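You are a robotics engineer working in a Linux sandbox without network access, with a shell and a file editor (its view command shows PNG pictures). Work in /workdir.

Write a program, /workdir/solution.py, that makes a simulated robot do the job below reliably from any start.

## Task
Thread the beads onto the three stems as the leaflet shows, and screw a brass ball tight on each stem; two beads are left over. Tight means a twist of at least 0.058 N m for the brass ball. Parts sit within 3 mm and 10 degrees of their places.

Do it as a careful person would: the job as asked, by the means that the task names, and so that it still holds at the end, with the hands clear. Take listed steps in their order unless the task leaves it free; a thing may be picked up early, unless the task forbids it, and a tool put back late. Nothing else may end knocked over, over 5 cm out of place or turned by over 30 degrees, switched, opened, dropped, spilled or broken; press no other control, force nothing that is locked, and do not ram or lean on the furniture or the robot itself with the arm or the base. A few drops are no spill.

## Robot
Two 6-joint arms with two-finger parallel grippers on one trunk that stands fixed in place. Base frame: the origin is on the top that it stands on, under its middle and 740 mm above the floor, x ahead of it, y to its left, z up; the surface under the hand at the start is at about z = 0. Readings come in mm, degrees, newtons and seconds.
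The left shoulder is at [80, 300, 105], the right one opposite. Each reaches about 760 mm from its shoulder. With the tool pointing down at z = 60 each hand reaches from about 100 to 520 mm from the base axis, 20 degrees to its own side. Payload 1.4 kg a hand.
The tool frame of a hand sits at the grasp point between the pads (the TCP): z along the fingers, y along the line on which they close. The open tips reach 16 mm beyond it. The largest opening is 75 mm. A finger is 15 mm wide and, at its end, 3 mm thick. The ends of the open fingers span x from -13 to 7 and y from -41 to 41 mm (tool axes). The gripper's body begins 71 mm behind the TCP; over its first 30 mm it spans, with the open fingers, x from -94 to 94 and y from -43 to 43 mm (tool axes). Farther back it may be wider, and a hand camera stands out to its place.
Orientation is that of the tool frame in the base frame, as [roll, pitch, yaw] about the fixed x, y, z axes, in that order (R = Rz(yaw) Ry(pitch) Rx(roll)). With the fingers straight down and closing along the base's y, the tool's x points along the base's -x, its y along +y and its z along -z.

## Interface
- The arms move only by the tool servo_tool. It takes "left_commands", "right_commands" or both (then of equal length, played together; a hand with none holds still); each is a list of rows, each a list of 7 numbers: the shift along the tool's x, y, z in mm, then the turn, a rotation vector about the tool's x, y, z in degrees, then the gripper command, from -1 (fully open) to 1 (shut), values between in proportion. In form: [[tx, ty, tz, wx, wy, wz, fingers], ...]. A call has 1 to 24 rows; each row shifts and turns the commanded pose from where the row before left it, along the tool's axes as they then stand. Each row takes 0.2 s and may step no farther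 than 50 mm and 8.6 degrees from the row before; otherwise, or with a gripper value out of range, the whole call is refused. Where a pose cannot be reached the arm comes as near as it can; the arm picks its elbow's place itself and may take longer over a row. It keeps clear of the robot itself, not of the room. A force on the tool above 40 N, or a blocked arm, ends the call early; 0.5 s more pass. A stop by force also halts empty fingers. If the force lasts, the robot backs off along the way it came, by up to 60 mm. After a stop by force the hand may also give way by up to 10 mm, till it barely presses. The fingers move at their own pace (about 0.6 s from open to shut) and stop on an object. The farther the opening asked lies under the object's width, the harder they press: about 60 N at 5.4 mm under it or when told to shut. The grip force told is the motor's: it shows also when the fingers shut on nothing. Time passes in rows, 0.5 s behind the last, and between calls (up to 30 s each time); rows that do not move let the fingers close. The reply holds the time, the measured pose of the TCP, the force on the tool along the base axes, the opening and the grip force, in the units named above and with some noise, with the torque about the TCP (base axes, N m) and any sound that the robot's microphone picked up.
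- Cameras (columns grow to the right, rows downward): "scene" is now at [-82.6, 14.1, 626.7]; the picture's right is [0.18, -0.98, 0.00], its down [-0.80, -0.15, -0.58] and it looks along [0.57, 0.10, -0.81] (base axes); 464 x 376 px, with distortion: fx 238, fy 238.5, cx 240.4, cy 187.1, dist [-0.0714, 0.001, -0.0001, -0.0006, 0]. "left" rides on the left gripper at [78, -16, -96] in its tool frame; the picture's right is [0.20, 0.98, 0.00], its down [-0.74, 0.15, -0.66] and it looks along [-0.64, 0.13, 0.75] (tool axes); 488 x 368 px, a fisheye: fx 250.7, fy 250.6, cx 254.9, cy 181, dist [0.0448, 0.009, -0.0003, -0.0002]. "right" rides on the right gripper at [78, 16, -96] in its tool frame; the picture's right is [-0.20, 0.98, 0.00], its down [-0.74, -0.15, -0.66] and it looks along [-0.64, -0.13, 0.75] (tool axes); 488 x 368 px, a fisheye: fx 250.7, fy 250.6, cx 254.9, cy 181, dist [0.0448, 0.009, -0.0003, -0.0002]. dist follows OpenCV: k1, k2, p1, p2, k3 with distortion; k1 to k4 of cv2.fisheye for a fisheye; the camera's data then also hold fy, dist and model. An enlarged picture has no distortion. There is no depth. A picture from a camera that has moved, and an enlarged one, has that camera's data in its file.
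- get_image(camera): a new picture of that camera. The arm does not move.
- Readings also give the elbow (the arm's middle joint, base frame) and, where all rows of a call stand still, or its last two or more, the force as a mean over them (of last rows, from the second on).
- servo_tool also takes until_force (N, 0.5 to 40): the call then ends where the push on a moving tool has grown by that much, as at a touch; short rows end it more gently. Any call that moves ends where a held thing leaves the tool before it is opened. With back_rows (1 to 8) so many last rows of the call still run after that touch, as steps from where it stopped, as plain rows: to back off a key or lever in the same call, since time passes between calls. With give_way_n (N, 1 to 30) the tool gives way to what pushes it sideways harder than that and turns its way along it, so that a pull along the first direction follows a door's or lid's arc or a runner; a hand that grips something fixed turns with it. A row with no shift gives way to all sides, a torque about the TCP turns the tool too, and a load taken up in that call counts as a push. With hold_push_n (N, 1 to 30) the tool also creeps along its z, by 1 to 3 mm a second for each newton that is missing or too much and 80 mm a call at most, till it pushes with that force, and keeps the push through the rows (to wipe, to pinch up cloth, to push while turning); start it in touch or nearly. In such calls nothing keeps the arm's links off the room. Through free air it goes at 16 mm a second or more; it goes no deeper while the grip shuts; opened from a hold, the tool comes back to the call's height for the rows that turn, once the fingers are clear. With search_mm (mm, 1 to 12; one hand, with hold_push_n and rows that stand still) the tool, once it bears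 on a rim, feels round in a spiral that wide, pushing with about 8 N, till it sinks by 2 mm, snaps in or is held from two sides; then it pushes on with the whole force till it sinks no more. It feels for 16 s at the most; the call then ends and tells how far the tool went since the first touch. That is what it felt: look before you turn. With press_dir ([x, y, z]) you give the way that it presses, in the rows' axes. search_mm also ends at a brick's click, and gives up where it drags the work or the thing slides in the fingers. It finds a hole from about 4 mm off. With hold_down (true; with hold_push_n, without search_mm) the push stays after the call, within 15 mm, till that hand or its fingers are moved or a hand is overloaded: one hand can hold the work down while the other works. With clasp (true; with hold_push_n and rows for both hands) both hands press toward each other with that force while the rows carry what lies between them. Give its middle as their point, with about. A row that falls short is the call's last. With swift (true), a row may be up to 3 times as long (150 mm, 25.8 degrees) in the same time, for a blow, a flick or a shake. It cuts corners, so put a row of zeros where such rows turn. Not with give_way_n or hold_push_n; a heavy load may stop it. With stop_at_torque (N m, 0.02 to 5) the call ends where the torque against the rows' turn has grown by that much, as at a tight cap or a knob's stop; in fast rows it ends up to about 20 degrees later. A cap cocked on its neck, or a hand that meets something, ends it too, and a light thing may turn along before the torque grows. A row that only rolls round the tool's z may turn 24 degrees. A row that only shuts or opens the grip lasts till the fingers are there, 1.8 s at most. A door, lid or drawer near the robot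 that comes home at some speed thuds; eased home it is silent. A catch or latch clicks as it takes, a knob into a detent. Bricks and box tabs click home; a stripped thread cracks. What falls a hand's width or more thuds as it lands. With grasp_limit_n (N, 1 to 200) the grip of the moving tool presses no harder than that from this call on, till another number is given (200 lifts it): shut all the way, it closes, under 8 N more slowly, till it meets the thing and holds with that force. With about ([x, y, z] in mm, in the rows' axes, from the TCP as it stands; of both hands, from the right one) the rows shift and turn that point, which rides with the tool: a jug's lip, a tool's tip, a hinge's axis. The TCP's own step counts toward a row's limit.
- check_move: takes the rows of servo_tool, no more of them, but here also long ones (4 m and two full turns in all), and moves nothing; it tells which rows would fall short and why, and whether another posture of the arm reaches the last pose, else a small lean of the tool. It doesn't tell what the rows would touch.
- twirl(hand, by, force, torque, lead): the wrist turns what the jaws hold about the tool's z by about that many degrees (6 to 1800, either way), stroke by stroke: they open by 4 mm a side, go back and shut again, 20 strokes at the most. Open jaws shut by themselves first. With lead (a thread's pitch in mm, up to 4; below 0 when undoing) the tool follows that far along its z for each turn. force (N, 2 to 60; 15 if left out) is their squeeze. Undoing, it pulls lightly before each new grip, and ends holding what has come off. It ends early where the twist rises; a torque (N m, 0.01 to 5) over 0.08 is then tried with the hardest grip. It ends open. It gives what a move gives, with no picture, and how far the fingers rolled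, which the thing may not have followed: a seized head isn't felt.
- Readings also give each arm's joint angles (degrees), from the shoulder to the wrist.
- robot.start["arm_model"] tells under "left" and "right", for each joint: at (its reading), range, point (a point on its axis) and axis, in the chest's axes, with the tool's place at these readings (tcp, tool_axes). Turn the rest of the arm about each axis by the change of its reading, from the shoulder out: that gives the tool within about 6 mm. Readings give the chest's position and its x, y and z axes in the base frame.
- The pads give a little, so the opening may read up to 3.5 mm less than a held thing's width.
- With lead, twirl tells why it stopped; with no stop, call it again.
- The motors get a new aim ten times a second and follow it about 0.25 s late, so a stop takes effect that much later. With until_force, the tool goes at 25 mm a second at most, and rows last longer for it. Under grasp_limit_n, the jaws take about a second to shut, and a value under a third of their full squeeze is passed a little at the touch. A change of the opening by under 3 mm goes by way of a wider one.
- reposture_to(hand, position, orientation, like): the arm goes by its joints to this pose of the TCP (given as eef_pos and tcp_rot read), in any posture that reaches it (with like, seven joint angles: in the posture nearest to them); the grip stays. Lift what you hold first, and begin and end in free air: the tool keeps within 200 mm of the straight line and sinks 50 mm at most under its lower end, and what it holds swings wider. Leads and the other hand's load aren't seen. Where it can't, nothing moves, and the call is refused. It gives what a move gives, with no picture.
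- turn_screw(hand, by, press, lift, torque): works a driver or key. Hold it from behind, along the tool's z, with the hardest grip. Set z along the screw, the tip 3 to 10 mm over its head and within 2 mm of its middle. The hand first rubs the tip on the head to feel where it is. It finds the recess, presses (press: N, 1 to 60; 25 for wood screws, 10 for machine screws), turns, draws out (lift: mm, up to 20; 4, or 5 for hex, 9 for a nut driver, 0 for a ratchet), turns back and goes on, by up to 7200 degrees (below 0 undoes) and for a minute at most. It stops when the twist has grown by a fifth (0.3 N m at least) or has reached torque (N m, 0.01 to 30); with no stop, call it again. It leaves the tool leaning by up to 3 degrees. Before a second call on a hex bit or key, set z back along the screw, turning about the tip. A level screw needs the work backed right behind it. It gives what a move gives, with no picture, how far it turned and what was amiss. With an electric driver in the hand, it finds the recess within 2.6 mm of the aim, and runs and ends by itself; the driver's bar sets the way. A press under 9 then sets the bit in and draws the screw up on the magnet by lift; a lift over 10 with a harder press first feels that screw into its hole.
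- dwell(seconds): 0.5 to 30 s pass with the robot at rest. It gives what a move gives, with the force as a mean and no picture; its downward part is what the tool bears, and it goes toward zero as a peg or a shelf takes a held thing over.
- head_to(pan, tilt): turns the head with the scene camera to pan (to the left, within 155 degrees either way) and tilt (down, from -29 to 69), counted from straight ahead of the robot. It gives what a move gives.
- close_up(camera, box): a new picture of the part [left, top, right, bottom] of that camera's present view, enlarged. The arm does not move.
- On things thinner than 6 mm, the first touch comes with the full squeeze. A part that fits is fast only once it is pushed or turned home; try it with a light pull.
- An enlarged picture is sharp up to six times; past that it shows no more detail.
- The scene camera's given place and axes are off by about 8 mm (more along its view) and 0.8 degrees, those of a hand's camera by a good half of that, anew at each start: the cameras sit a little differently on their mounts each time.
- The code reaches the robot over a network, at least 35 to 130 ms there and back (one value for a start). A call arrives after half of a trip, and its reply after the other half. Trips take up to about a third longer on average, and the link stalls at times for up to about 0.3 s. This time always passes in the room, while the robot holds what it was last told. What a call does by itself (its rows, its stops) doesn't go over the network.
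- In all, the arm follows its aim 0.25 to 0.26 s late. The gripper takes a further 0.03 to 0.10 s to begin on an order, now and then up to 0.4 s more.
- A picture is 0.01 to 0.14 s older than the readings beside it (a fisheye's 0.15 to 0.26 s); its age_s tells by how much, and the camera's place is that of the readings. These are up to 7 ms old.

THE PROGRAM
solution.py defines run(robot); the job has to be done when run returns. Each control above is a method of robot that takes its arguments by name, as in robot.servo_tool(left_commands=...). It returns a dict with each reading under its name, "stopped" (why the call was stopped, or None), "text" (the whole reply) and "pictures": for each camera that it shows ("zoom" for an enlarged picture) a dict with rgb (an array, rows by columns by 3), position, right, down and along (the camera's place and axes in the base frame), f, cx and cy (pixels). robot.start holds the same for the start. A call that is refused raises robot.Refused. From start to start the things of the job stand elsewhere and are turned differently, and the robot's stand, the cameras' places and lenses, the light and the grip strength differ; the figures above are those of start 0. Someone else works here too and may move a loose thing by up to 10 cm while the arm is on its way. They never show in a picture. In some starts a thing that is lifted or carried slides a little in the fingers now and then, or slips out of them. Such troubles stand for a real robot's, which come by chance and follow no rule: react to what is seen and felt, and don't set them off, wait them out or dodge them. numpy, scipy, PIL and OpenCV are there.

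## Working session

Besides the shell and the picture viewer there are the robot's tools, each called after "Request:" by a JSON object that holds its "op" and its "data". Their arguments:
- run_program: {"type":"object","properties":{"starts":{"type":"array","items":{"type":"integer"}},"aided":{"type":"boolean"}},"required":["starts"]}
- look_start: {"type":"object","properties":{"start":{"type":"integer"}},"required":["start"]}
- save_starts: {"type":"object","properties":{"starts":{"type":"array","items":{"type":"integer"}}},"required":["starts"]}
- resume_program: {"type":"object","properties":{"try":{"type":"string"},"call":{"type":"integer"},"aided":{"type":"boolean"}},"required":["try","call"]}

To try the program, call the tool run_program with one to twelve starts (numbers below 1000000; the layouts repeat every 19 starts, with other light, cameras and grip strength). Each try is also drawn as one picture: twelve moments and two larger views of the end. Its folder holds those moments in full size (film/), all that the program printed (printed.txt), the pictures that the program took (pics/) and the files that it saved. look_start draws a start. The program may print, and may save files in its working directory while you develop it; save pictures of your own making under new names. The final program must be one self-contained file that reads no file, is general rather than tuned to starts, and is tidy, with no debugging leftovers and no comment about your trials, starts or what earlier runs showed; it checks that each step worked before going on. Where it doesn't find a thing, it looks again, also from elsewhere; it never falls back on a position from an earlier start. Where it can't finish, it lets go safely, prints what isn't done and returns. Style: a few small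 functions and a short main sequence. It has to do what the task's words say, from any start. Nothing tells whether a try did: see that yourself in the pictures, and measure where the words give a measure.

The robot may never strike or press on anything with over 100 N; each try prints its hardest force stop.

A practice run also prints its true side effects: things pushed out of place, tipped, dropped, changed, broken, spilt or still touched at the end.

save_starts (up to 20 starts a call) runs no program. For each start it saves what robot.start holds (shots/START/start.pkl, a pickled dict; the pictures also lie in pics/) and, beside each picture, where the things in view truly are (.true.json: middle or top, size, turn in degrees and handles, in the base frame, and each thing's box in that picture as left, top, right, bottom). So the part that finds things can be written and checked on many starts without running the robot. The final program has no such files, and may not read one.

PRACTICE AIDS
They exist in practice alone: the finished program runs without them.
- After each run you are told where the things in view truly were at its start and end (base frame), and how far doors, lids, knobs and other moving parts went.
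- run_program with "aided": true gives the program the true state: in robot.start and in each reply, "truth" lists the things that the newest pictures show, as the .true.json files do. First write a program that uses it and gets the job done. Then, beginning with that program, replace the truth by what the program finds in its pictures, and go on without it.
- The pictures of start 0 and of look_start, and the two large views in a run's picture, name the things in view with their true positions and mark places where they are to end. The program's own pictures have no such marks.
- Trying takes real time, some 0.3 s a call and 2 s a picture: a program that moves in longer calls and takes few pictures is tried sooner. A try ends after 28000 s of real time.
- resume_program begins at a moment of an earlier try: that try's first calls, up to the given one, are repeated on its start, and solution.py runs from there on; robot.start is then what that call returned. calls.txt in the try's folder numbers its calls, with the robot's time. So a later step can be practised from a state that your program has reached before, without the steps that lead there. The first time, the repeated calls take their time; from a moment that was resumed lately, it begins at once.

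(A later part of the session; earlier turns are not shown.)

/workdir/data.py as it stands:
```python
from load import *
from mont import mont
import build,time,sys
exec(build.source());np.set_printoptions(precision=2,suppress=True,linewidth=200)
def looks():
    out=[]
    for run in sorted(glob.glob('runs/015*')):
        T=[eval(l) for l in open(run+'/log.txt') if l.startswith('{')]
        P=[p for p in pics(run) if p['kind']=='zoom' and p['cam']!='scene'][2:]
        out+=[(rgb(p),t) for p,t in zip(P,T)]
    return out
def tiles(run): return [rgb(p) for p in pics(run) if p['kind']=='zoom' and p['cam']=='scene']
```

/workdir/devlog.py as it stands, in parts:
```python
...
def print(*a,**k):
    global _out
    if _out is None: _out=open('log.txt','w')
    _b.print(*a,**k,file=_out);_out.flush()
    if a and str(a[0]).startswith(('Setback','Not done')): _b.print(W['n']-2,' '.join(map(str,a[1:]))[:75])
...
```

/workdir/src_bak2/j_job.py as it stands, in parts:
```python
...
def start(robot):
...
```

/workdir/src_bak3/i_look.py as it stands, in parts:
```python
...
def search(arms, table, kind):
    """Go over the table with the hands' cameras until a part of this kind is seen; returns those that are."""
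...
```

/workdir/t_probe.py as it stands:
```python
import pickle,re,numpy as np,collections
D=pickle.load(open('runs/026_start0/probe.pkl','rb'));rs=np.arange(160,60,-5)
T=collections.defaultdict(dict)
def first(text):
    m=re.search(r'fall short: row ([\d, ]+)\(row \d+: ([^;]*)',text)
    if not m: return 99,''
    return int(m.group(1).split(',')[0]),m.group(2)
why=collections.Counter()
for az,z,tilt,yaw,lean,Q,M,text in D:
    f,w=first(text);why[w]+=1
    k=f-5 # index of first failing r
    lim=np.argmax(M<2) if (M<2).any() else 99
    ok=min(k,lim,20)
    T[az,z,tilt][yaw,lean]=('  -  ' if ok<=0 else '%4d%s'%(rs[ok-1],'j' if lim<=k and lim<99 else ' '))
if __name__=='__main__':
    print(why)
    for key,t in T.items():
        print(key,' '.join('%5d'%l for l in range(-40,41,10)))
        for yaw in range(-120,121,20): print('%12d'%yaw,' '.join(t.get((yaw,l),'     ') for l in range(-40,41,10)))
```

View /workdir/v/a.png

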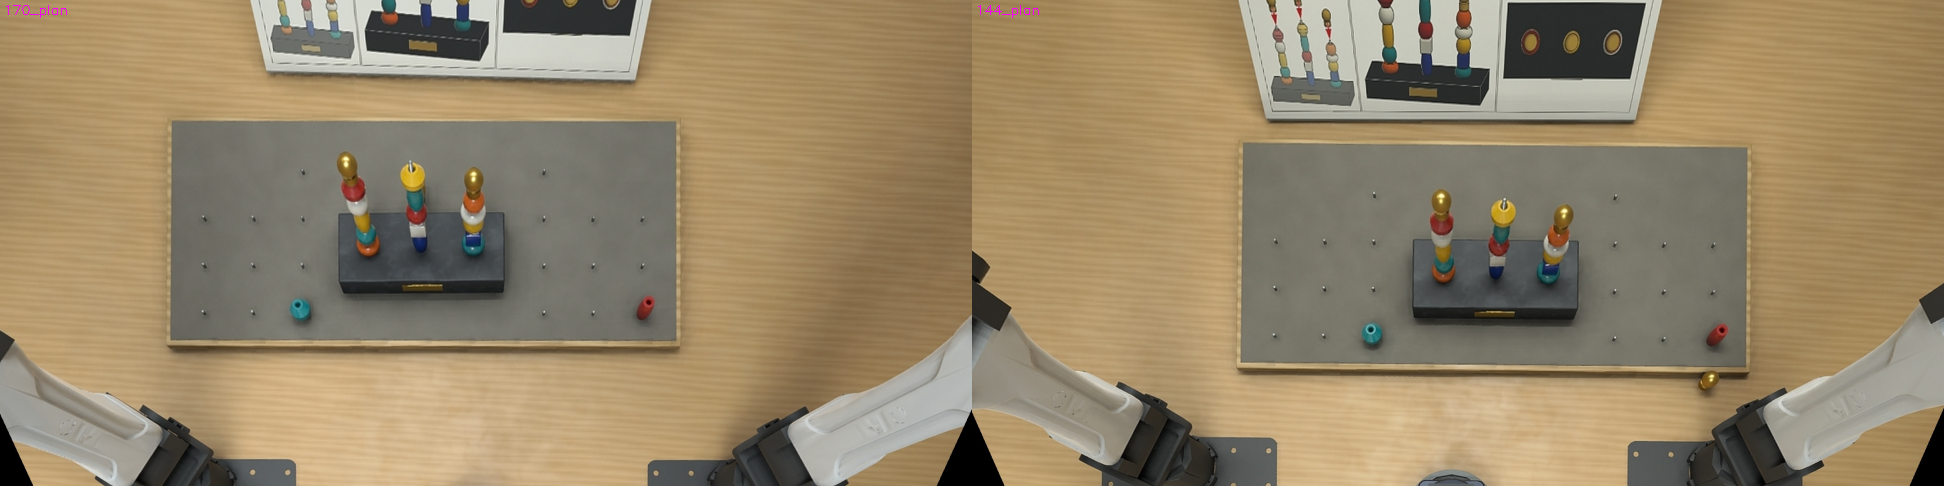

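View /workdir/v/b.png

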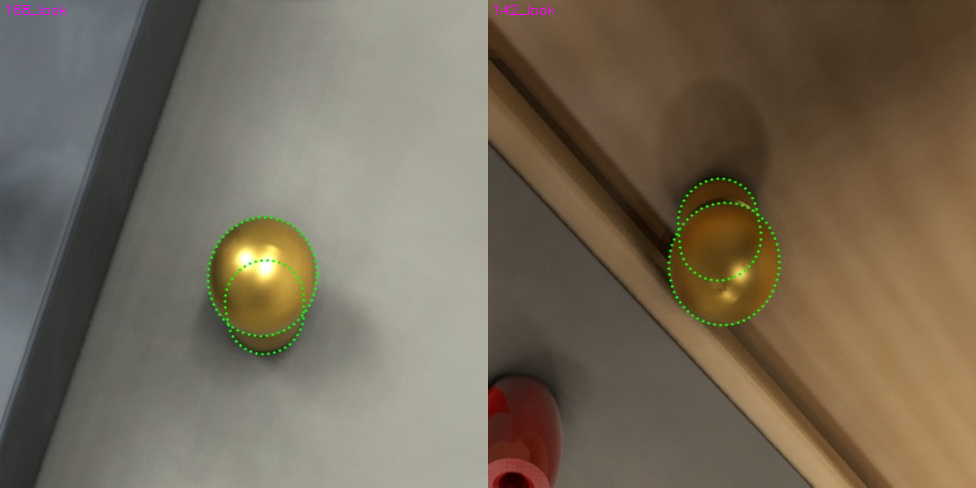

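```bash
cd /workdir && sed -n "/STEP 7_0/,/STEP 8_0/p" runs/028_start100/log.txt | grep -v "survey\| base \|lowered" | sed 's/would fall short: row [0-9, ]*//; s/the arm would meet the robot.s body/BODY/; s/no clear posture reaches the last pose/noclear/; s/another posture of the arm reaches the last pose/another/' | cut -c1-150 | awk '{k=$1$2; if(k==p && $1=="check_move"){n++} else {if(n>0)print "      ... +" n; n=0; print}; p=k}' | head -130
```

```text
STEP 7_0 put_on_stem (('red', 'round'), 1) t 507.7 call 333 18:21:01
   check_move left hand (row 12: BODY; short by 13.0 mm and 0.0 degrees; no clear posture reaches the last pos
      ... +2
   check_move right hand (row 8: the arm would meet the other arm; short by 22.0 mm and 2.0 degrees; no clear posture reaches t
      ... +2
   check_move left hand (row 12: BODY; short by 9.0 mm and 0.0 degrees; noclear
   check_move right hand (row 8: the arm would meet the other arm; short by 35.0 mm and 3.0 degrees; no clear posture reaches t
      ... +6
   check_move left hand (row 12: BODY; short by 13.0 mm and 1.0 degrees; no clear posture reaches the last pos
   check_move right hand (row 13: BODY; short by 10.0 mm and 0.0 degrees; another posture of the arm reaches the last 
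      ... +12
   check_move left hand (row 12: BODY; short by 19.0 mm and 2.0 degrees; no clear posture reaches the last pos
      ... +39
   check_move right hand (row 8: the arm would meet the other arm; short by 22.0 mm and 2.0 degrees; no clear posture reaches t
   check_move left hand (row 12: BODY; short by 8.0 mm and 0.0 degrees; noclear
      ... +1
   check_move right hand (row 8: the arm would meet the other arm; short by 16.0 mm and 1.0 degrees; no clear posture reaches t
   check_move left hand (row 12: BODY; short by 18.0 mm and 2.0 degrees; no clear posture reaches the last pos
      ... +1
   check_move right hand (row 8: the arm would meet the other arm; short by 24.0 mm and 2.0 degrees; no clear posture reaches t
      ... +3
   check_move left hand (row 22: BODY; short by 5.0 mm and 0.0 degrees; noclear from here; it does with the tool turned
      ... +2
  plan [117.37 220.17   8.7 ] 0 left 11.4 [ -0. -15.] [-1.5  0.   9. ] 34.6 [0. 0. 0.]
   fit 75 look 1 [-4.29  3.83 -1.37] 2 [('red round', 79), ('red barrel', 34)]
   TRUE look ('red', 'round') depth -1.2 across [ 3.49 -4.09  0.49] tilt 0 2
   check_move left hand (row 12: BODY; short by 15.0 mm and 0.0 degrees; no clear posture reaches the last pos
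      ... +3
   check_move right hand (row 8: the arm would meet the other arm; short by 22.0 mm and 2.0 degrees; no clear posture reaches t
      ... +9
   check_move left hand (row 12: BODY; short by 19.0 mm and 1.0 degrees; no clear posture reaches the last pos
   check_move right hand (row 13: BODY; short by 10.0 mm and 0.0 degrees; another posture of the arm reaches the last 
      ... +12
   check_move left hand (row 12: BODY; short by 23.0 mm and 2.0 degrees; no clear posture reaches the last pos
      ... +40
   check_move right hand (row 8: the arm would meet the other arm; short by 22.0 mm and 2.0 degrees; no clear posture reaches t
   check_move left hand (row 12: BODY; short by 12.0 mm and 0.0 degrees; no clear posture reaches the last pos
      ... +1
   check_move right hand (row 8: the arm would meet the other arm; short by 15.0 mm and 1.0 degrees; no clear posture reaches t
   check_move left hand (row 11: BODY; short by 5.0 mm and 0.0 degrees; no clear posture reaches the last 
      ... +1
   check_move right hand (row 13: BODY; short by 10.0 mm and 0.0 degrees; another posture of the arm reaches the last 
      ... +2
  plan [117.37 220.17   8.7 ] 0 left 11.2 [  0. -10.] [-1.5 -0.   9. ] 34.6 [-4.29  3.83 -1.37]
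   fit 76 look 1 [-6.15  5.56 -1.09] 2 [('red round', 70), ('red barrel', 19)]
   TRUE look ('red', 'round') depth -0.6 across [ 5.23 -5.87  0.79] tilt 0 2
   check_move left hand (row 12: BODY; short by 14.0 mm and 0.0 degrees; no clear posture reaches the last pos
      ... +4
   check_move right hand (row 8: the arm would meet the other arm; short by 20.0 mm and 2.0 degrees; no clear posture reaches t
      ... +7
   check_move left hand (row 12: BODY; short by 19.0 mm and 1.0 degrees; no clear posture reaches the last pos
   check_move right hand (row 8: the arm would meet the other arm; short by 23.0 mm and 2.0 degrees; no clear posture reaches t
      ... +14
   check_move left hand (row 12: BODY; short by 23.0 mm and 2.0 degrees; no clear posture reaches the last pos
      ... +39
   check_move right hand (row 8: the arm would meet the other arm; short by 20.0 mm and 2.0 degrees; no clear posture reaches t
   check_move left hand (row 12: BODY; short by 12.0 mm and 0.0 degrees; no clear posture reaches the last pos
      ... +1
   check_move right hand (row 8: the arm would meet the other arm; short by 13.0 mm and 1.0 degrees; no clear posture reaches t
   check_move left hand (row 11: BODY; short by 3.0 mm and 0.0 degrees; no clear posture reaches the last 
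      ... +1
   check_move right hand (row 13: BODY; short by 11.0 mm and 0.0 degrees; another posture of the arm reaches the last 
      ... +3
  plan [117.37 220.17   8.7 ] 0 left 11.2 [ -0. -10.] [-1.5  0.   9. ] 34.6 [-6.15  5.56 -1.09]
   fit 77 look 1 [-3.97  3.53 -1.68] 2 [('red round', 68), ('red barrel', 9)]
   TRUE look ('red', 'round') depth -1.4 across [ 3.29 -3.77  0.63] tilt 0 2
   check_move left hand (row 12: BODY; short by 18.0 mm and 0.0 degrees; no clear posture reaches the last pos
      ... +3
   check_move right hand (row 8: the arm would meet the other arm; short by 20.0 mm and 2.0 degrees; no clear posture reaches t
      ... +7
   check_move left hand (row 12: BODY; short by 19.0 mm and 1.0 degrees; no clear posture reaches the last pos
   check_move right hand (row 8: the arm would meet the other arm; short by 23.0 mm and 2.0 degrees; no clear posture reaches t
      ... +14
   check_move left hand (row 12: BODY; short by 23.0 mm and 2.0 degrees; no clear posture reaches the last pos
      ... +38
   check_move right hand (row 8: the arm would meet the other arm; short by 20.0 mm and 2.0 degrees; no clear posture reaches t
   check_move left hand (row 12: BODY; short by 12.0 mm and 0.0 degrees; no clear posture reaches the last pos
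      ... +1
   check_move right hand (row 8: the arm would meet the other arm; short by 15.0 mm and 1.0 degrees; no clear posture reaches t
   check_move left hand (row 11: BODY; short by 3.0 mm and 0.0 degrees; no clear posture reaches the last 
      ... +1
   check_move right hand (row 8: the arm would meet the other arm; short by 23.0 mm and 2.0 degrees; no clear posture reaches t
      ... +4
  plan [117.37 220.17   8.7 ] 0 left 11.2 [ -0. -10.] [-1.5 -0.   9. ] 34.6 [-3.97  3.53 -1.68]
   fit 78 look 1 [-7.85  5.53  1.26] 2 [('red round', 66), ('red barrel', 13)]
   TRUE look ('red', 'round') depth 2.1 across [ 6.17 -6.17  1.01] tilt 0 2
   check_move left hand (row 12: BODY; short by 12.0 mm and 0.0 degrees; no clear posture reaches the last pos
      ... +3
   check_move right hand (row 8: the arm would meet the other arm; short by 20.0 mm and 2.0 degrees; no clear posture reaches t
      ... +8
   check_move left hand (row 12: BODY; short by 19.0 mm and 1.0 degrees; no clear posture reaches the last pos
   check_move right hand (row 8: the arm would meet the other arm; short by 21.0 mm and 2.0 degrees; no clear posture reaches t
      ... +13
   check_move left hand (row 12: BODY; short by 23.0 mm and 2.0 degrees; no clear posture reaches the last pos
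      ... +39
   check_move right hand (row 8: the arm would meet the other arm; short by 20.0 mm and 2.0 degrees; no clear posture reaches t
   check_move left hand (row 12: BODY; short by 12.0 mm and 0.0 degrees; no clear posture reaches the last pos
      ... +1
   check_move right hand (row 8: the arm would meet the other arm; short by 13.0 mm and 1.0 degrees; no clear posture reaches t
   check_move left hand (row 11: BODY; short by 3.0 mm and 0.0 degrees; no clear posture reaches the last 
      ... +1
   check_move right hand (row 8: the arm would meet the other arm; short by 21.0 mm and 2.0 degrees; no clear posture reaches t
      ... +3
  plan [117.37 220.17   8.7 ] 0 left 11.2 [  0. -10.] [-1.5  0.   9. ] 34.6 [-7.85  5.53  1.26]
   fit 79 look 1 [-8.05  6.06  0.55] 2 [('red round', 66), ('red barrel', 21)]
   TRUE look ('red', 'round') depth 1.3 across [ 6.59 -6.61  1.01] tilt 0 2
   check_move left hand (row 12: BODY; short by 11.0 mm and 0.0 degrees; no clear posture reaches the last pos
      ... +3
   check_move right hand (row 8: the arm would meet the other arm; short by 23.0 mm and 2.0 degrees; no clear posture reaches t
   check_move left hand (row 12: BODY; short by 9.0 mm and 0.0 degrees; noclear
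   check_move right hand (row 8: the arm would meet the other arm; short by 28.0 mm and 2.0 degrees; no clear posture reaches t
   check_move left hand (row 12: BODY; short by 15.0 mm and 0.0 degrees; no clear posture reaches the last pos
   check_move right hand (row 13: BODY; short by 7.0 mm and 0.0 degrees; another posture of the arm reaches the last p
      ... +23
   check_move left hand (row 12: BODY; short by 22.0 mm and 2.0 degrees; no clear posture reaches the last pos
      ... +40
   check_move right hand (row 8: the arm would meet the other arm; short by 19.0 mm and 2.0 degrees; no clear posture reaches t
   check_move left hand (row 12: BODY; short by 12.0 mm and 0.0 degrees; no clear posture reaches the last pos
      ... +1
   check_move right hand (row 8: the arm would meet the other arm; short by 12.0 mm and 1.0 degrees; no clear posture reaches t
   check_move left hand (row 11: BODY; short by 7.0 mm and 0.0 degrees; no clear posture reaches the last 
   check_move right hand (row 8: the arm would meet the other arm; short by 19.0 mm and 2.0 degrees; no clear posture reaches t
      ... +3
   check_move left hand (row 12: BODY; short by 4.0 mm and 0.0 degrees; noclear
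      ... +2
  plan [117.37 220.17   8.7 ] 0 left 11.4 [  2. -15.] [-1.5  0.   9. ] 34.6 [-8.05  6.06  0.55]
   fit 80 look 1 [-4.56  3.82 -1.22] 2 [('red round', 82), ('red barrel', 34)]
   TRUE look ('red', 'round') depth -1.1 across [ 3.71 -4.09  0.47] tilt 0 2
   check_move left hand (row 12: BODY; short by 22.0 mm and 0.0 degrees; no clear posture reaches the last pos
      ... +3
```

```bash
cd /workdir && sed -n "/STEP 7_0/,/STEP 8_0/p" runs/028_start105/log.txt | grep -v "survey\| base \|lowered" | sed 's/would fall short: row [0-9, ]*//; s/the arm would meet the robot.s body/BODY/; s/no clear posture reaches the last pose/noclear/; s/another posture of the arm reaches the last pose/another/' | cut -c1-150 | awk '{k=$1$2; if(k==p && $1=="check_move"){n++} else {if(n>0)print "      ... +" n; n=0; print}; p=k}' | head -110
```

```text
STEP 7_0 put_on_stem (('red', 'round'), 1) t 420.9 call 275 18:19:02
   check_move left hand (row 13: BODY; short by 6.0 mm and 0.0 degrees; noclear fro
   check_move right hand (row 16: BODY; short by 9.0 mm and 0.0 degrees; another)
      ... +3
   check_move left hand (row 13: BODY; short by 6.0 mm and 0.0 degrees; noclear fro
      ... +1
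   check_move right hand (row 16: BODY; short by 12.0 mm and 0.0 degrees; another)
      ... +5
  plan [129.79 235.14   8.7 ] 0 right 11.7 [100.  30.] [ 0.   0.  11.6] 34.6 [0. 0. 0.]
   fit 64 look 1 [-0.93  3.9   3.96] 1 [('red round', 66), ('red barrel', 24)]
   TRUE look ('red', 'round') depth -1.5 across [ 0.19 -3.35 -4.55] tilt 0 1
   check_move right hand (row 15: the arm would meet the other arm; short by 12.0 mm and 0.0 degrees; another)
      ... +5
  plan [129.79 235.14   8.7 ] 0 right 6.6 [110.  30.] [ 0.   0.  11.6] 34.6 [-0.93  3.9   3.96]
   nudge [ -0.45   0.72 -10.18]
   nudge [-0.66  0.41 -9.49]
   nudge [-0.55  0.51 -9.39]
   nudge [-0.45  0.52 -9.19]
   nudge [-0.35  0.62 -8.98]
   nudge [ -0.15   0.63 -13.88]
   nudge [ -0.14   0.73 -13.68]
   nudge [ -0.04   0.73 -13.48]
   nudge [  0.04   0.84 -13.37]
   nudge [  0.14   1.15 -13.16]
   shut round 0.0 0.1
Setback: the fingers didn't close on the round
STEP 7_1 put_on_stem (('red', 'round'), 1) t 464.3 call 318 18:19:52
   fit 67 on stem -20 [ -1.85   2.14 -11.43]
   fit 68 on stem -6 [-0.3   1.83 -8.23]
   check_move left hand (row 12: BODY; short by 4.0 mm and 0.0 degrees; noclear
   check_move right hand (row 14: the arm would meet the other arm; short by 6.0 mm and 0.0 degrees; another)
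      ... +2
   check_move left hand (row 13: BODY; short by 10.0 mm and 0.0 degrees; noclear fr
   check_move right hand (row 15: BODY; short by 6.0 mm and 0.0 degrees; another)
      ... +3
   check_move left hand (row 13: BODY; short by 11.0 mm and 0.0 degrees; noclear fr
   check_move right hand (row 9: the arm would meet the other arm; short by 18.0 mm and 0.0 degrees; another)
      ... +2
  plan [130.9  242.29   8.7 ] 0 right 14.1 [90. 35.] [ 1.5  0.  11.6] 34.6 [0. 0. 0.]
   fit 69 look 1 [-0.06  3.94  4.45] 1 [('red round', 57), ('red barrel', 22)]
   TRUE look ('red', 'round') depth -1.8 across [-0.53 -3.19 -5.13] tilt 0 1
   check_move right hand (row 14: the arm would meet the other arm; short by 6.0 mm and 0.0 degrees; another)
      ... +5
  plan [130.9  242.29   8.7 ] 0 right 7.5 [97. 35.] [ 1.5  0.  11.6] 34.6 [-0.06  3.94  4.45]
   nudge [  1.24   2.09 -10.58]
   nudge [  1.24   2.09 -10.38]
   nudge [  1.24   2.2  -10.27]
   nudge [  1.34   2.2  -10.17]
   nudge [  1.34   2.2  -10.07]
   nudge [  1.34   2.51 -14.66]
   nudge [  1.34   2.51 -14.56]
   nudge [  1.44   2.52 -14.46]
   nudge [  1.44   2.52 -14.36]
   nudge [  1.44   2.62 -14.26]
   shut round 0.2 45.2
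Setback: the fingers didn't close on the round
STEP 7_2 put_on_stem (('red', 'round'), 1) t 550.5 call 388 18:21:41
   fit 72 on stem -5 [ -2.93   1.05 -11.72]
   fit 73 on stem 6 [ -1.04   3.05 -13.29]
   check_move left hand (row 12: BODY; short by 10.0 mm and 1.0 degrees; no clear posture reaches the last pos
   check_move right hand (row 14: the arm would meet the other arm; short by 6.0 mm and 0.0 degrees; another)
      ... +9
   check_move left hand (row 12: BODY; short by 13.0 mm and 1.0 degrees; no clear posture reaches the last pos
      ... +6
  plan [134.71 257.2    8.7 ] 0 left 11.7 [ 50. -30.] [-1.5  0.   9. ] 34.6 [0. 0. 0.]
   fit 74 look 1 [-9.09  0.05  0.79] 0 [('red round', 80), ('red barrel', 18)]
   TRUE look ('red', 'round') depth -0.1 across [ 8.52 -0.75 -0.56] tilt 0 0
   check_move left hand (row 12: BODY; short by 8.0 mm and 0.0 degrees; noclear
   check_move right hand (row 14: the arm would meet the other arm; short by 6.0 mm and 0.0 degrees; another)
      ... +9
   check_move left hand (row 12: BODY; short by 13.0 mm and 1.0 degrees; no clear posture reaches the last pos
      ... +3
  plan [134.71 257.2    8.7 ] 0 left 11.5 [ 50. -25.] [-1.5 -0.   9. ] 34.6 [-9.09  0.05  0.79]
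   fit 75 look 1 [-8.6   0.48  0.45] 0 [('red round', 92), ('red barrel', 26)]
   TRUE look ('red', 'round') depth -0.2 across [ 8.02 -1.16 -0.36] tilt 0 0
   check_move right hand (row 14: the arm would meet the other arm; short by 8.0 mm and 0.0 degrees; another)
      ... +8
   check_move left hand (row 12: BODY; short by 14.0 mm and 1.0 degrees; no clear posture reaches the last pos
      ... +3
  plan [134.71 257.2    8.7 ] 0 left 11.5 [ 43. -20.] [-3. -0.  9.] 34.6 [-8.6   0.48  0.45]
   fit 76 look 1 [-8.32  1.37 -0.26] 1 [('red round', 75), ('red barrel', 25)]
   TRUE look ('red', 'round') depth -0.6 across [ 7.78 -1.96 -0.05] tilt 0 1
   check_move left hand (row 12: BODY; short by 4.0 mm and 0.0 degrees; noclear
   check_move right hand (row 14: the arm would meet the other arm; short by 6.0 mm and 0.0 degrees; another)
      ... +9
   check_move left hand (row 12: BODY; short by 13.0 mm and 1.0 degrees; no clear posture reaches the last pos
      ... +3
  plan [134.71 257.2    8.7 ] 0 left 11.5 [ 50. -25.] [-1.5  0.   9. ] 34.6 [-8.32  1.37 -0.26]
   fit 77 look 1 [-8.47  0.16  0.59] 0 [('red round', 90), ('red barrel', 28)]
   TRUE look ('red', 'round') depth -0.0 across [ 7.9  -0.86 -0.31] tilt 0 0
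   check_move left hand (row 12: BODY; short by 6.0 mm and 0.0 degrees; noclear
   check_move right hand (row 14: the arm would meet the other arm; short by 6.0 mm and 0.0 degrees; another)
      ... +9
   check_move left hand (row 12: BODY; short by 13.0 mm and 1.0 degrees; no clear posture reaches the last pos
      ... +2
  plan [134.71 257.2    8.7 ] 0 left 11.5 [ 50. -25.] [-1.5  0.   9. ] 34.6 [-8.47  0.16  0.59]
   fit 78 look 1 [-16.42   0.42   0.44] 1 [('red round', 73), ('red barrel', 16)]
   TRUE look ('red', 'round') depth -1.3 across [15.75 -0.96 -1.38] tilt 0 1
Setback: there is no way to take the red round
STEP 7_3 put_on_stem (('red', 'round'), 1) t 717.0 call 534 18:26:59
   fit 81 on stem -17 [ -1.79   2.04 -11.14]
   fit 82 on stem -23 [ 5.13  1.1  -0.54]
   check_move left hand (row 12: BODY; short by 10.0 mm and 1.0 degrees; no clear posture reaches the last pos
   check_move right hand (row 14: the arm would meet the other arm; short by 6.0 mm and 0.0 degrees; another)
      ... +9
   check_move left hand (row 12: BODY; short by 13.0 mm and 1.0 degrees; no clear posture reaches the last pos
      ... +6
  plan [134.73 257.13   8.7 ] 0 left 11.7 [ 50. -30.] [-1.5 -0.   9. ] 34.6 [0. 0. 0.]
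   fit 83 look 1 [-8.85  0.19  0.76] 1 [('red round', 79), ('red barrel', 15)]
   TRUE look ('red', 'round') depth -0.1 across [ 8.26 -0.82 -0.6 ] tilt 0 1
```

```bash
cd /workdir && cat cl.py; python3 cl.py runs/028_start105 294 316 | cut -c1-260; ls runs/028_start105/film runs/028_start105/kept | head -30
```

```text
"""python3 cl.py run from to : compact call list"""
import sys,load,numpy as np
np.set_printoptions(precision=1,suppress=True,linewidth=220)
C=load.calls(sys.argv[1]);a,b=int(sys.argv[2]),int(sys.argv[3])
for n,name,k,r in C[a:b+1]:
    if name in('close_up','get_image'): print(n,name,k.get('camera'));continue
    if name=='check_move': print(n,name,r['text'][:150]);continue
    side='left' if 'left_commands' in k or k.get('hand')=='left' else 'right'
    rows=k.get(side+'_commands',[])
    print(n,name[:5],side[0],len(rows),'t',r['time'],np.array(r[side+'_eef_pos']),np.delete(r[side+'_joint angles'],2),'F',np.array(r[side+'_ft_force']),'w',r[side+'_width'],(r['stopped'] or '')[:60], ' | '.join(l[:200] for l in r['text'].splitlines() if 'short' in l or 'reach' in l))
294 servo r 24 t 439.8 [398.3  20.4 161.5] [ 41.9  31.4  57.1  65.9  82.9 -11.2] F [-8.8 -7.4 -4.9] w 34.7  
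295 servo r 9 t 442.2 [140.4 219.8 120.3] [ 79.3  44.4  46.   61.6  79.8 -17. ] F [ -3.8 -14.1  -5.1] w 34.7  
296 servo r 8 t 444.4 [143.7 220.9  66.3] [ 79.1  42.3  62.1  47.1  79.9 -17.1] F [ 1.4 12.8  2.2] w 34.7  
297 close_up right
298 check_move right hand would fall short: row 15, 16 (row 15: the arm would meet the other arm; short by 12.0 mm and 0.0 degrees; another posture of the arm reache
299 check_move right hand would fall short: row 15, 16 (row 15: the arm would meet the other arm; short by 5.0 mm and 0.0 degrees; another posture of the arm reaches
300 check_move right hand would fall short: row 16 (row 16: the arm would meet the other arm; short by 10.0 mm and 0.0 degrees; another posture of the arm reaches th
301 check_move right hand would fall short: row 16 (row 16: the arm would meet the other arm; short by 7.0 mm and 0.0 degrees; another posture of the arm reaches the
302 check_move right hand would fall short: row 16 (row 16: the arm would meet the robot's body; short by 12.0 mm and 0.0 degrees; another posture of the arm reaches
303 check_move right hand would fall short: row 14, 15, 16 (row 14: the arm would meet the other arm; short by 11.0 mm and 0.0 degrees; another posture of the arm re
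304 check_move every row is in reach
305 servo r 8 t 451.2 [146.3 224.8  70.6] [ 78.1  45.6  55.1  53.1  74.9 -27. ] F [ -4.9 -12.6  -3.3] w 34.7  
306 servo r 10 t 452.6 [143.8 230.6  37.7] [ 78.5  47.1  60.   46.5  75.1 -26.6] F [1.1 1.2 4.7] w 34.7  right hand out of reach, approached as far as the arm can: row 4 (row 4: the arm would meet the robot's body; short by 8.0 mm and 0.0 degrees)
307 servo r 4 t 453.4 [144.  230.9  37. ] [ 78.5  47.1  60.1  46.3  75.1 -26.6] F [0.9 0.7 2.9] w 34.7  right hand out of reach, approached as far as the arm can: row 1 (row 1: the arm would meet the robot's body; short by 8.0 mm and 0.0 degrees)
308 servo r 4 t 454.2 [143.9 230.8  36.9] [ 78.5  47.1  60.2  46.3  75.1 -26.6] F [1.1 0.8 3.3] w 34.7  right hand out of reach, approached as far as the arm can: row 1 (row 1: the arm would meet the robot's body; short by 8.0 mm and 0.0 degrees)
309 servo r 4 t 455.0 [143.8 230.8  36.7] [ 78.5  47.1  60.2  46.3  75.1 -26.6] F [ 1.9 -0.3  3.7] w 34.7  right hand out of reach, approached as far as the arm can: row 1 (row 1: the arm would meet the robot's body; short by 7.0 mm and 0.0 degrees)
310 servo r 4 t 455.8 [143.7 230.7  36.5] [ 78.5  47.2  60.2  46.3  75.1 -26.6] F [1.7 0.2 3.5] w 34.7  right hand out of reach, approached as far as the arm can: row 1 (row 1: the arm would meet the robot's body; short by 7.0 mm and 0.0 degrees)
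311 servo r 4 t 456.6 [143.5 230.7  36.4] [ 78.5  47.2  60.2  46.3  75.1 -26.6] F [1.4 0.4 4.1] w 34.7  right hand out of reach, approached as far as the arm can: row 1 (row 1: the arm would meet the robot's body; short by 7.0 mm and 0.0 degrees)
312 servo r 4 t 457.4 [143.5 230.6  36.2] [ 78.5  47.2  60.2  46.3  75.1 -26.6] F [2.  0.  3.3] w 34.7  right hand out of reach, approached as far as the arm can: row 1 (row 1: the arm would meet the other arm; short by 13.0 mm and 1.0 degrees)
313 servo r 4 t 458.1 [143.4 230.6  36. ] [ 78.5  47.2  60.2  46.3  75.1 -26.6] F [1.2 0.3 2.8] w 34.7  right hand out of reach, approached as far as the arm can: row 1 (row 1: the arm would meet the robot's body; short by 13.0 mm and 1.0 degrees)
314 servo r 4 t 458.9 [143.3 230.5  35.9] [ 78.6  47.2  60.2  46.3  75.2 -26.6] F [ 1.1 -0.2  2.9] w 34.7  right hand out of reach, approached as far as the arm can: row 1 (row 1: the arm would meet the other arm; short by 13.0 mm and 1.0 degrees)
315 servo r 4 t 459.8 [143.2 230.2  35.7] [ 78.6  47.2  60.3  46.3  75.2 -26.6] F [1.1 0.5 2.8] w 34.7  right hand out of reach, approached as far as the arm can: row 1 (row 1: the arm would meet the other arm; short by 13.0 mm and 1.0 degrees)
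316 servo r 4 t 460.6 [143.1 230.2  35.6] [ 78.6  47.2  60.3  46.2  75.2 -26.6] F [ 1.2 -0.2  2.7] w 34.7  right hand out of reach, approached as far as the arm can: row 1 (row 1: the arm would meet the robot's body; short by 13.0 mm and 1.0 degrees)
runs/028_start105/film:
00_0s.png
01_61s.png
02_103s.png
03_166s.png
04_234s.png
05_364s.png
06_477s.png
07_670s.png
08_750s.png
09_908s.png
10_1065s.png
11_1254s.png

runs/028_start105/kept:
000_left.json
000_left.png
000_right.json
000_right.png
000_scene.json
000_scene.png
007_scene.json
007_scene.png
008_zoom.json
008_zoom.png
009_zoom.json
009_zoom.png
010_zoom.json
010_zoom.png
011_zoom.json
```

```bash
cd /workdir && cat t_fitcol2.py | head -60; ls -la col.pkl bound.pkl; python3 - <<'E'
import pickle,numpy as np
s=pickle.load(open('shots/0/start.pkl','rb'))
for k,v in s['arm_model']['left'].items(): print(k,v)
import glob,re,collections
C=collections.Counter()
for f in glob.glob('runs/02[4-8]*/log.txt'):
    for l in open(f):
        if 'check_move' in l:
            m=re.search(r'\(row \d+: ([^;]*);',l)
            C[m and m.group(1)]+=1
print(C)
E
```

```text
exec(open('data.py').read())
from scipy.optimize import least_squares
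class R: start=pickle.load(open('shots/0/start.pkl','rb'))
arm=Arm(R,'left')
B,OK,info=pickle.load(open('bound.pkl','rb'));OK=OK[::7]
def seg(p,a,b):
    d=b-a;t=np.clip(((p-a)*d).sum(-1)/(d*d).sum(-1),0,1);return norm(p-a-t[...,None]*d,axis=-1)
def prep(q):
    L=arm.links(q);P=(L[...,:3,:3]@arm.points[:,:,None])[...,0]+L[...,:3,3];return arm.forward(q),P,(L[:,1,:3,:3]@arm.axes[1])
PB,PO=prep(B),prep(OK)
def margins(x,prepd,K):
    T,P,ax=prepd;S=x[:4*K].reshape(K,4);f=x[4*K:];pts=apply(T,S[:,:3])
    fix=[(np.array([60,300,0.]),np.array([60,300,f[0]]),f[1]),(P[:,None,1],P[:,None,2],f[2]),(P[:,None,1]-f[3]*ax[:,None],P[:,None,1]+f[4]*ax[:,None],f[5]),(np.zeros(3),700*UP,f[6])]
    return np.stack([seg(pts,a,b)-r-S[:,3] for a,b,r in fix],-1)
def res(x,K,x0):
    return np.r_[margins(x,PB,K).min((1,2)),np.minimum(margins(x,PO,K).min((1,2)),0),0.05*(x-x0)]
best=None
for seed in range(8):
    rng=np.random.default_rng(seed)
    S=np.array([[78,-16,-96,25],[-44,0,-140,40],[-44,0,-190,35],[0,0,0,10],[40,0,-85,20],[-44,0,-90,40]],float);K=len(S)
    x0=np.r_[S.ravel(),60,38,25,15,15,35,60];x=x0+rng.normal(0,8,len(x0))
    s=least_squares(res,x,args=(K,x0),loss='soft_l1',f_scale=2,max_nfev=60)
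    if best is None or s.cost<best.cost: best=s
    print(s.cost,flush=True)
x=best.x;print(x[:4*K].reshape(K,4),x[4*K:]);m=margins(x,PB,K);print(np.percentile(m.min((1,2)),[0,5,25,50,75,95,100]))
k=m.reshape(len(m),-1).argmin(1);print(np.bincount(k,minlength=4*K).reshape(K,4))
for i in np.argsort(-np.abs(m.min((1,2))))[:12]: print(info[i],m[i].min(),divmod(k[i],4))
-rw-r--r-- 1 agent agent  275311 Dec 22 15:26 bound.pkl
-rw-r--r-- 1 agent agent 2324642 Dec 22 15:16 col.pkl
at [0.7, 25.14, 0.0, 76.79, 78.76, 89.21, 1.08]
range [[-148.0, 173.0], [-88.0, 118.0], [0.0, 0.0], [2.0, 175.0], [-88.0, 88.0], [2.0, 178.0], [-118.0, 118.0]]
point [[60.0, 300.0, -40.9], [80.0, 299.7, 0.0], [80.0, 299.7, 0.0], [192.1, 298.4, 239.0], [444.2, 295.3, 247.1], [482.8, 294.9, 172.6], [442.9, 294.9, 137.8]]
axis [[0.0, 0.0, -1.0], [0.0122, 0.9999, 0.0], [0.0, 0.0, 0.0], [0.0122, 0.9999, 0.0], [0.0122, 0.9999, 0.0], [0.9999, -0.0122, -0.0119], [0.0121, 0.0136, 0.9998]]
slides [False, False, False, False, False, False, False]
tcp [397.3, 292.8, 7.4]
tool_axes [[-0.9999, -0.0066, 0.0122], [-0.0068, 0.9999, -0.0136], [-0.0121, -0.0136, -0.9998]]
Counter({"the arm would meet the robot's body": 5056, 'the arm would meet the other arm': 1595})
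```

View /workdir/runs/028_start105/film.png

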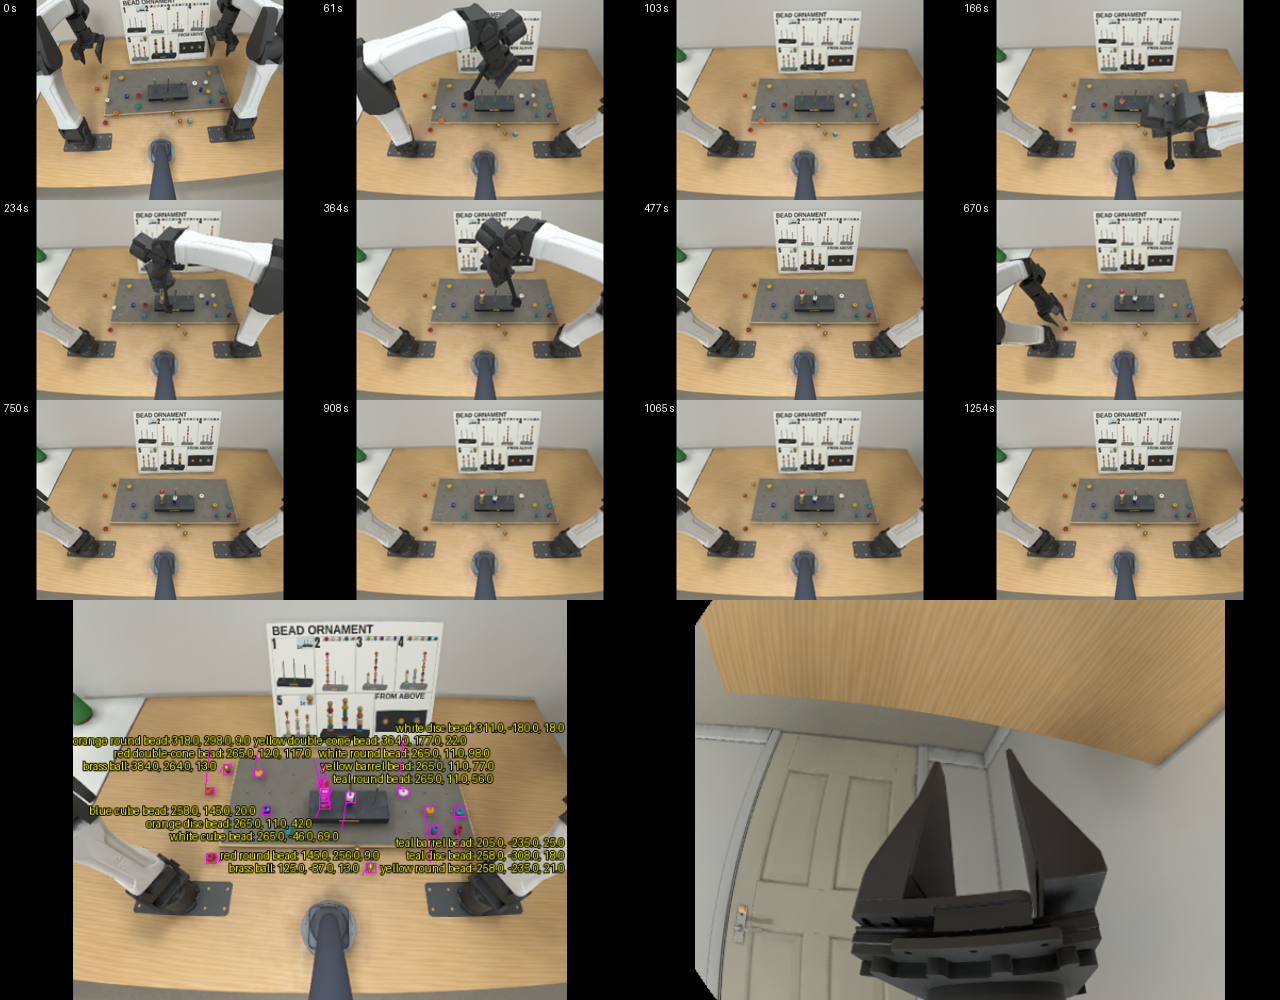

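```bash
cd /workdir && cat t_col.py t_col2.py t_col3.py t_fitcol.py | cut -c1-260
```

```text
exec(open('data.py').read())
import re,collections
OUT=[];why=collections.Counter();tails=collections.Counter()
for run in sorted(glob.glob('runs/025*')):
    C=calls(run)
    class R: start=C[0][3]
    for c,p in R.start['pictures'].items(): p['rgb']=None
    A={s:Arm(R,s) for s in('left','right')};seen=set()
    for n,name,k,r in C[1:]:
        if 'left_joint angles' in r:
            for a in A.values(): a.read(r)
        if name!='check_move': continue
        side=list(k)[0].split('_')[0];a=A[side];o=A['left' if side=='right' else 'right']
        P=[a.forward(a.q)]
        for row in k[side+'_commands']: P.append(P[-1]@frame(row[:3],turn(row[3:6])))
        key=(side,*np.round(P[-1][:3].ravel()*([20,20,20,.3]*3)))
        if key in seen: continue
        seen.add(key)
        m=re.search(r'\(row (\d+): ([^;]*); short by ([\d.]+) mm and ([\d.]+) degrees;?([^)]*)',r['text'])
        Q=[a.q]
        for p in P[1:(int(m[1])+1 if m else None)]: Q.append(a.inverse(p,Q[-1])[0])
        if m: why[m[2]]+=1;tails[re.sub(r'[-\d.]+','#',m[5])]+=1
        OUT.append(dict(run=run,side=side,Q=np.array(Q),why=m and m[2],short=m and (float(m[3]),float(m[4])),other=o.q,last=P[-1],tail=m and m[5],n=len(P)-1))
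print(len(OUT),why,tails);pickle.dump(OUT,open('col.pkl','wb'));print(A['left'].points,A['left'].axes,A['left'].zero)
exec(open('data.py').read())
class R: start=pickle.load(open('shots/0/start.pkl','rb'))
A={s:Arm(R,s) for s in('left','right')}
D=pickle.load(open('col.pkl','rb'))
def seg(p,a,b):
    t=np.clip((p-a)@(b-a)/norm(b-a)**2,0,1);return norm(p-a-t[...,None]*(b-a),axis=-1)
def feats(side,q,other):
    a=A[side];o=A['left' if side=='right' else 'right'];T=a.forward(q)
    J=[apply(l,p) for l,p in zip(a.links(q),a.points)];K=[apply(l,p) for l,p in zip(o.links(other),o.points)]
    parts={'fing':grid((7,-13),(-20,20),(16,-20)),'body':grid(np.linspace(-94,94,11),(-43,0,43),(-71,-101)),'cam':np.array([[78,16*(1 if side=='right' else -1),-96]]),'wrist':np.array([[-44,0,z] for z in(-110,-150,-190)])}
    obs={'col':(J[0]*[1,1,0],J[0]+60*UP),'upper':(J[1],J[2]),'fore':(J[2],J[3]-60*unit(J[3]-J[2])),'trunk':(0*UP,700*UP),'ocol':(K[0]*[1,1,0],K[0]+60*UP),'oupper':(K[1],K[2])}
    return {(p,o):seg(apply(T,P),*O).min() for p,P in parts.items() for o,O in obs.items()}
if __name__=='__main__':
  ok=[feats(d['side'],q,d['other']) for d in D for q in d['Q'][max(1,len(d['Q'])-4):len(d['Q'])-bool(d['why'])]]
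  keys=list(ok[0]);OK=np.array([[f[k] for k in keys] for f in ok]);lo=np.percentile(OK,0.3,axis=0)
  for why in("the arm would meet the robot's body",'the arm would meet the other arm'):
    F=np.array([[f[k] for k in keys] for f in [feats(d['side'],d['Q'][-1],d['other']) for d in D if d['why']==why]]);print(why,len(F))
    for i,k in enumerate(keys):
        if lo[i]<200: print('  ',k,'ok',np.percentile(OK[:,i],[0,0.3,3,20]).round(),'fail',np.percentile(F[:,i],[0,10,50,90,100]).round())
exec(open('t_col2.py').read().split("if __name__")[0])
for run,at in (('72',(133,218)),('75',(140,276)),('62',(119,230))):
    S=[d for d in D if d['run'].endswith(run) and norm(d['last'][:2,3]-at)<25 and d['last'][2,3]<40];print(run,len(S));seen={}
    for d in S:
        k=(d['side'][0],round(yaw_of(d['last'])/10)*10,round(lean_of(d['last'])/5)*5)
        seen.setdefault(k,f"{len(d['Q'])-1}{'' if not d['why'] else d['why'][-4]}{'' if not d['why'] else {'no':'x','an':'A'}[d['tail'].split()[0][:2]]+'t'*('turned' in d['tail'])}" if d['why'] else 'OK')
    for s in 'lr':
        for y in sorted({k[1] for k in seen if k[0]==s}): print(' ',s,y,' '.join(f"{k[2]}:{v}" for k,v in sorted(seen.items()) if k[:2]==(s,y)))
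exec(open('data.py').read())
from t_probe import D,first,rs
class R: start=pickle.load(open('shots/0/start.pkl','rb'))
arm=Arm(R,'left')
B=[];info=[];OK=[]
for az,z,tilt,yaw,lean,Q,M,text in D:
    f,w=first(text);k=f-5
    if 'body' in w and 0<k<20 and M[k]>0: B.append((Q[k-1]+Q[k])/2);info.append((az,z,tilt,yaw,lean,rs[k]))
    if k>0: OK+=[q for q,m in zip(Q[:k],M) if m>0]
B=np.array(B);OK=np.array(OK);info=np.array(info);print(B.shape,OK.shape)
pickle.dump((B,OK,info),open('bound.pkl','wb'))
def seg(p,a,b):
    d=b-a;t=np.clip(((p-a)*d).sum(-1)/(d*d).sum(-1),0,1);return norm(p-a-t[...,None]*d,axis=-1)
def feats(q):
    L=arm.links(q);P=(L[...,:3,:3]@arm.points[:,:,None])[...,0]+L[...,:3,3];T=arm.forward(q)
    mov={'p4':P[:,3],'p5':P[:,4],'p6':P[:,5],'cam':apply(T,[[78,-16,-96]])[:,0],'body':apply(T,[[-44,0,-90]])[:,0],'tcp':T[:,:3,3],'root':apply(T,[[-90,0,-80]])[:,0]}
    fix={'col':(np.array([60,300,0.]),np.array([60,300,105.])),'up':(P[:,1],P[:,2]),'trunk':(np.zeros(3),700*UP)}
    return {(m,f):seg(p,*s) for m,p in mov.items() for f,s in fix.items()}
F=feats(B);G=feats(OK)
for k in F: print(k,'ok min %.0f'%G[k].min(),'bound pct',np.percentile(F[k],[0,5,10,25,50,75]).round())
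```

```bash
cd /workdir && export OMP_NUM_THREADS=1 OPENBLAS_NUM_THREADS=1 && cat t_probe.py | cut -c1-240; ls dev; grep -l "rs\b" dev/*; time python3 t_probe.py | head -70
```

```text
import pickle,re,numpy as np,collections
D=pickle.load(open('runs/026_start0/probe.pkl','rb'));rs=np.arange(160,60,-5)
T=collections.defaultdict(dict)
def first(text):
    m=re.search(r'fall short: row ([\d, ]+)\(row \d+: ([^;]*)',text)
    if not m: return 99,''
    return int(m.group(1).split(',')[0]),m.group(2)
why=collections.Counter()
for az,z,tilt,yaw,lean,Q,M,text in D:
    f,w=first(text);why[w]+=1
    k=f-5 # index of first failing r
    lim=np.argmax(M<2) if (M<2).any() else 99
    ok=min(k,lim,20)
    T[az,z,tilt][yaw,lean]=('  -  ' if ok<=0 else '%4d%s'%(rs[ok-1],'j' if lim<=k and lim<99 else ' '))
if __name__=='__main__':
    print(why)
    for key,t in T.items():
        print(key,' '.join('%5d'%l for l in range(-40,41,10)))
        for yaw in range(-120,121,20): print('%12d'%yaw,' '.join(t.get((yaw,l),'     ') for l in range(-40,41,10)))
_resume.py
b1.py
b2.py
common.py
e1.py
e2.py
e3.py
e4.py
e5.py
e6.py
e_things_old.py
m1.py
m2.py
probe.py
state.py
dev/common.py
dev/e_things_old.py
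dev/probe.py
dev/state.py
Counter({"the arm would meet the robot's body": 504, 'joint 6 at its end (1 is at the shoulder)': 51, '': 17, 'joint 4 at its end (1 is at the shoulder)': 3})
(-17, 14, 0)   -40   -30   -20   -10     0    10    20    30    40
        -120  155   160   155   150   130   130    -     -        
        -100  120   120   120   120   115   110   115    -     -  
         -80  100   100   100   100   105   105   110   110   135j
         -60  100   105   105    90   100   110   115   115   120 
         -40   95   115   125   135   135   145   135   140   155 
         -20   90   110   130   145    -     -     -     -     -  
           0   85   105   125   145    -     -     -     -     -  
          20   75    85    95   110   125   145   150    -     -  
          40   65    65    70    75    90   100   110   150   160 
          60   65    65    80    95   105   110   120   120   125 
          80   70    85    95   105   110   115   115   110   135j
         100   90   105   110   110   115   115   110    -     -  
         120  115   120   120   125   125   125    -     -        
(-50, 14, 0)   -40   -30   -20   -10     0    10    20    30    40
        -120   -     -     -     -     -    145    -     -        
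        -100   -    150   150   150   145   140   130    -     -  
         -80  155   135   130   130   125   125   125   120   140j
         -60  120   120   125   125   120   120   120   120   120 
         -40  105   115   125   135   135   145   140   135   140 
         -20  100   110   130   145    -     -     -     -     -  
           0   90   105   125   145    -     -     -     -     -  
          20   75    85    95   110   125   145   150    -     -  
          40   65    70    75    80    90   100   110    -     -  
          60   65    65    80    90   105   110   120   130   145 
          80   70    85    95   105   110   120   130   140   145 
         100   90   105   110   115   120   125   130    -     -  
         120  115   120   120   125   125   125    -     -        
(-17, 60, 0)   -40   -30   -20   -10     0    10    20    30    40
        -120  160   135   130   130   125   120    -     -        
        -100  120   105   105   110   110   110   105    -     -  
         -80   90    95   100   105   110   110   115   115   135j
         -60   85    85    90    95   105   115   120   125   125 
         -40   90    95   100   115   120   120   130   140   125 
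         -20   -     95   105   125   145    -     -     -     -  
           0   -     90   105   120   145    -     -     -     -  
          20   -     65    70    75    90   100   140   155    -  
          40   70    75    80    85    95   100   110   120   125 
          60   80    85    90   100   105   110   115   120   125 
          80   90    95   100   105   110   110   115   115   135j
         100  105   105   110   110   110   110   105    -     -  
         120  125   130   130   130   125   120    -     -        
(-17, 14, 15)   -40   -30   -20   -10     0    10    20    30    40
        -120  135   140   140   135   105   110    -     -        
        -100  105   105   105   105    95    95    95    -     -  
         -80   80    80    80    85    90    90    95    95   160j
         -60   80    80    70    80    90    95   100   100   100 
         -40   80    90   100    95   100    95   100   115   125 
         -20   85   100   115   130   145   160    -    150   160 
           0   90   110   130   145    -     -     -     -     -  
          20   90   105   125   140   155    -     -     -     -  
          40   80    90   100   110   125   140   135    -     -  
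          60   75    80    85    95   110   120   130   130   140 
          80   85    95   110   120   125   130   135   130   130j
         100  105   115   125   130   130   135   130    -     -  
         120  135   150   150   145   145    -     -     -        
(-17, 14, -15)   -40   -30   -20   -10     0    10    20    30    40
        -120   -     -     -     -    155    -     -     -        
        -100  140   140   140   140   135   130   130    -     -  
         -80  125   115   115   115   120   125   125   130   130j
         -60  130   135   135   135   130   125   125   140   140 
         -40  115   135   150   160    -     -     -     -     -  
         -20  100   120   140   155    -     -     -     -     -  
           0   80    95   110   130   150    -     -     -     -  
          20   65    65    65    80    90    95   100    -     -  
          40   65    65    65    70    85    95   105   120   125 
          60   65    65    70    80    90    95   100   100   100 
          80   65    70    80    85    90    95    95    90   160j
         100   75    85    90    90    95    95    95    -     -  
real	0m0.090s
user	0m0.078s
sys	0m0.004s
```

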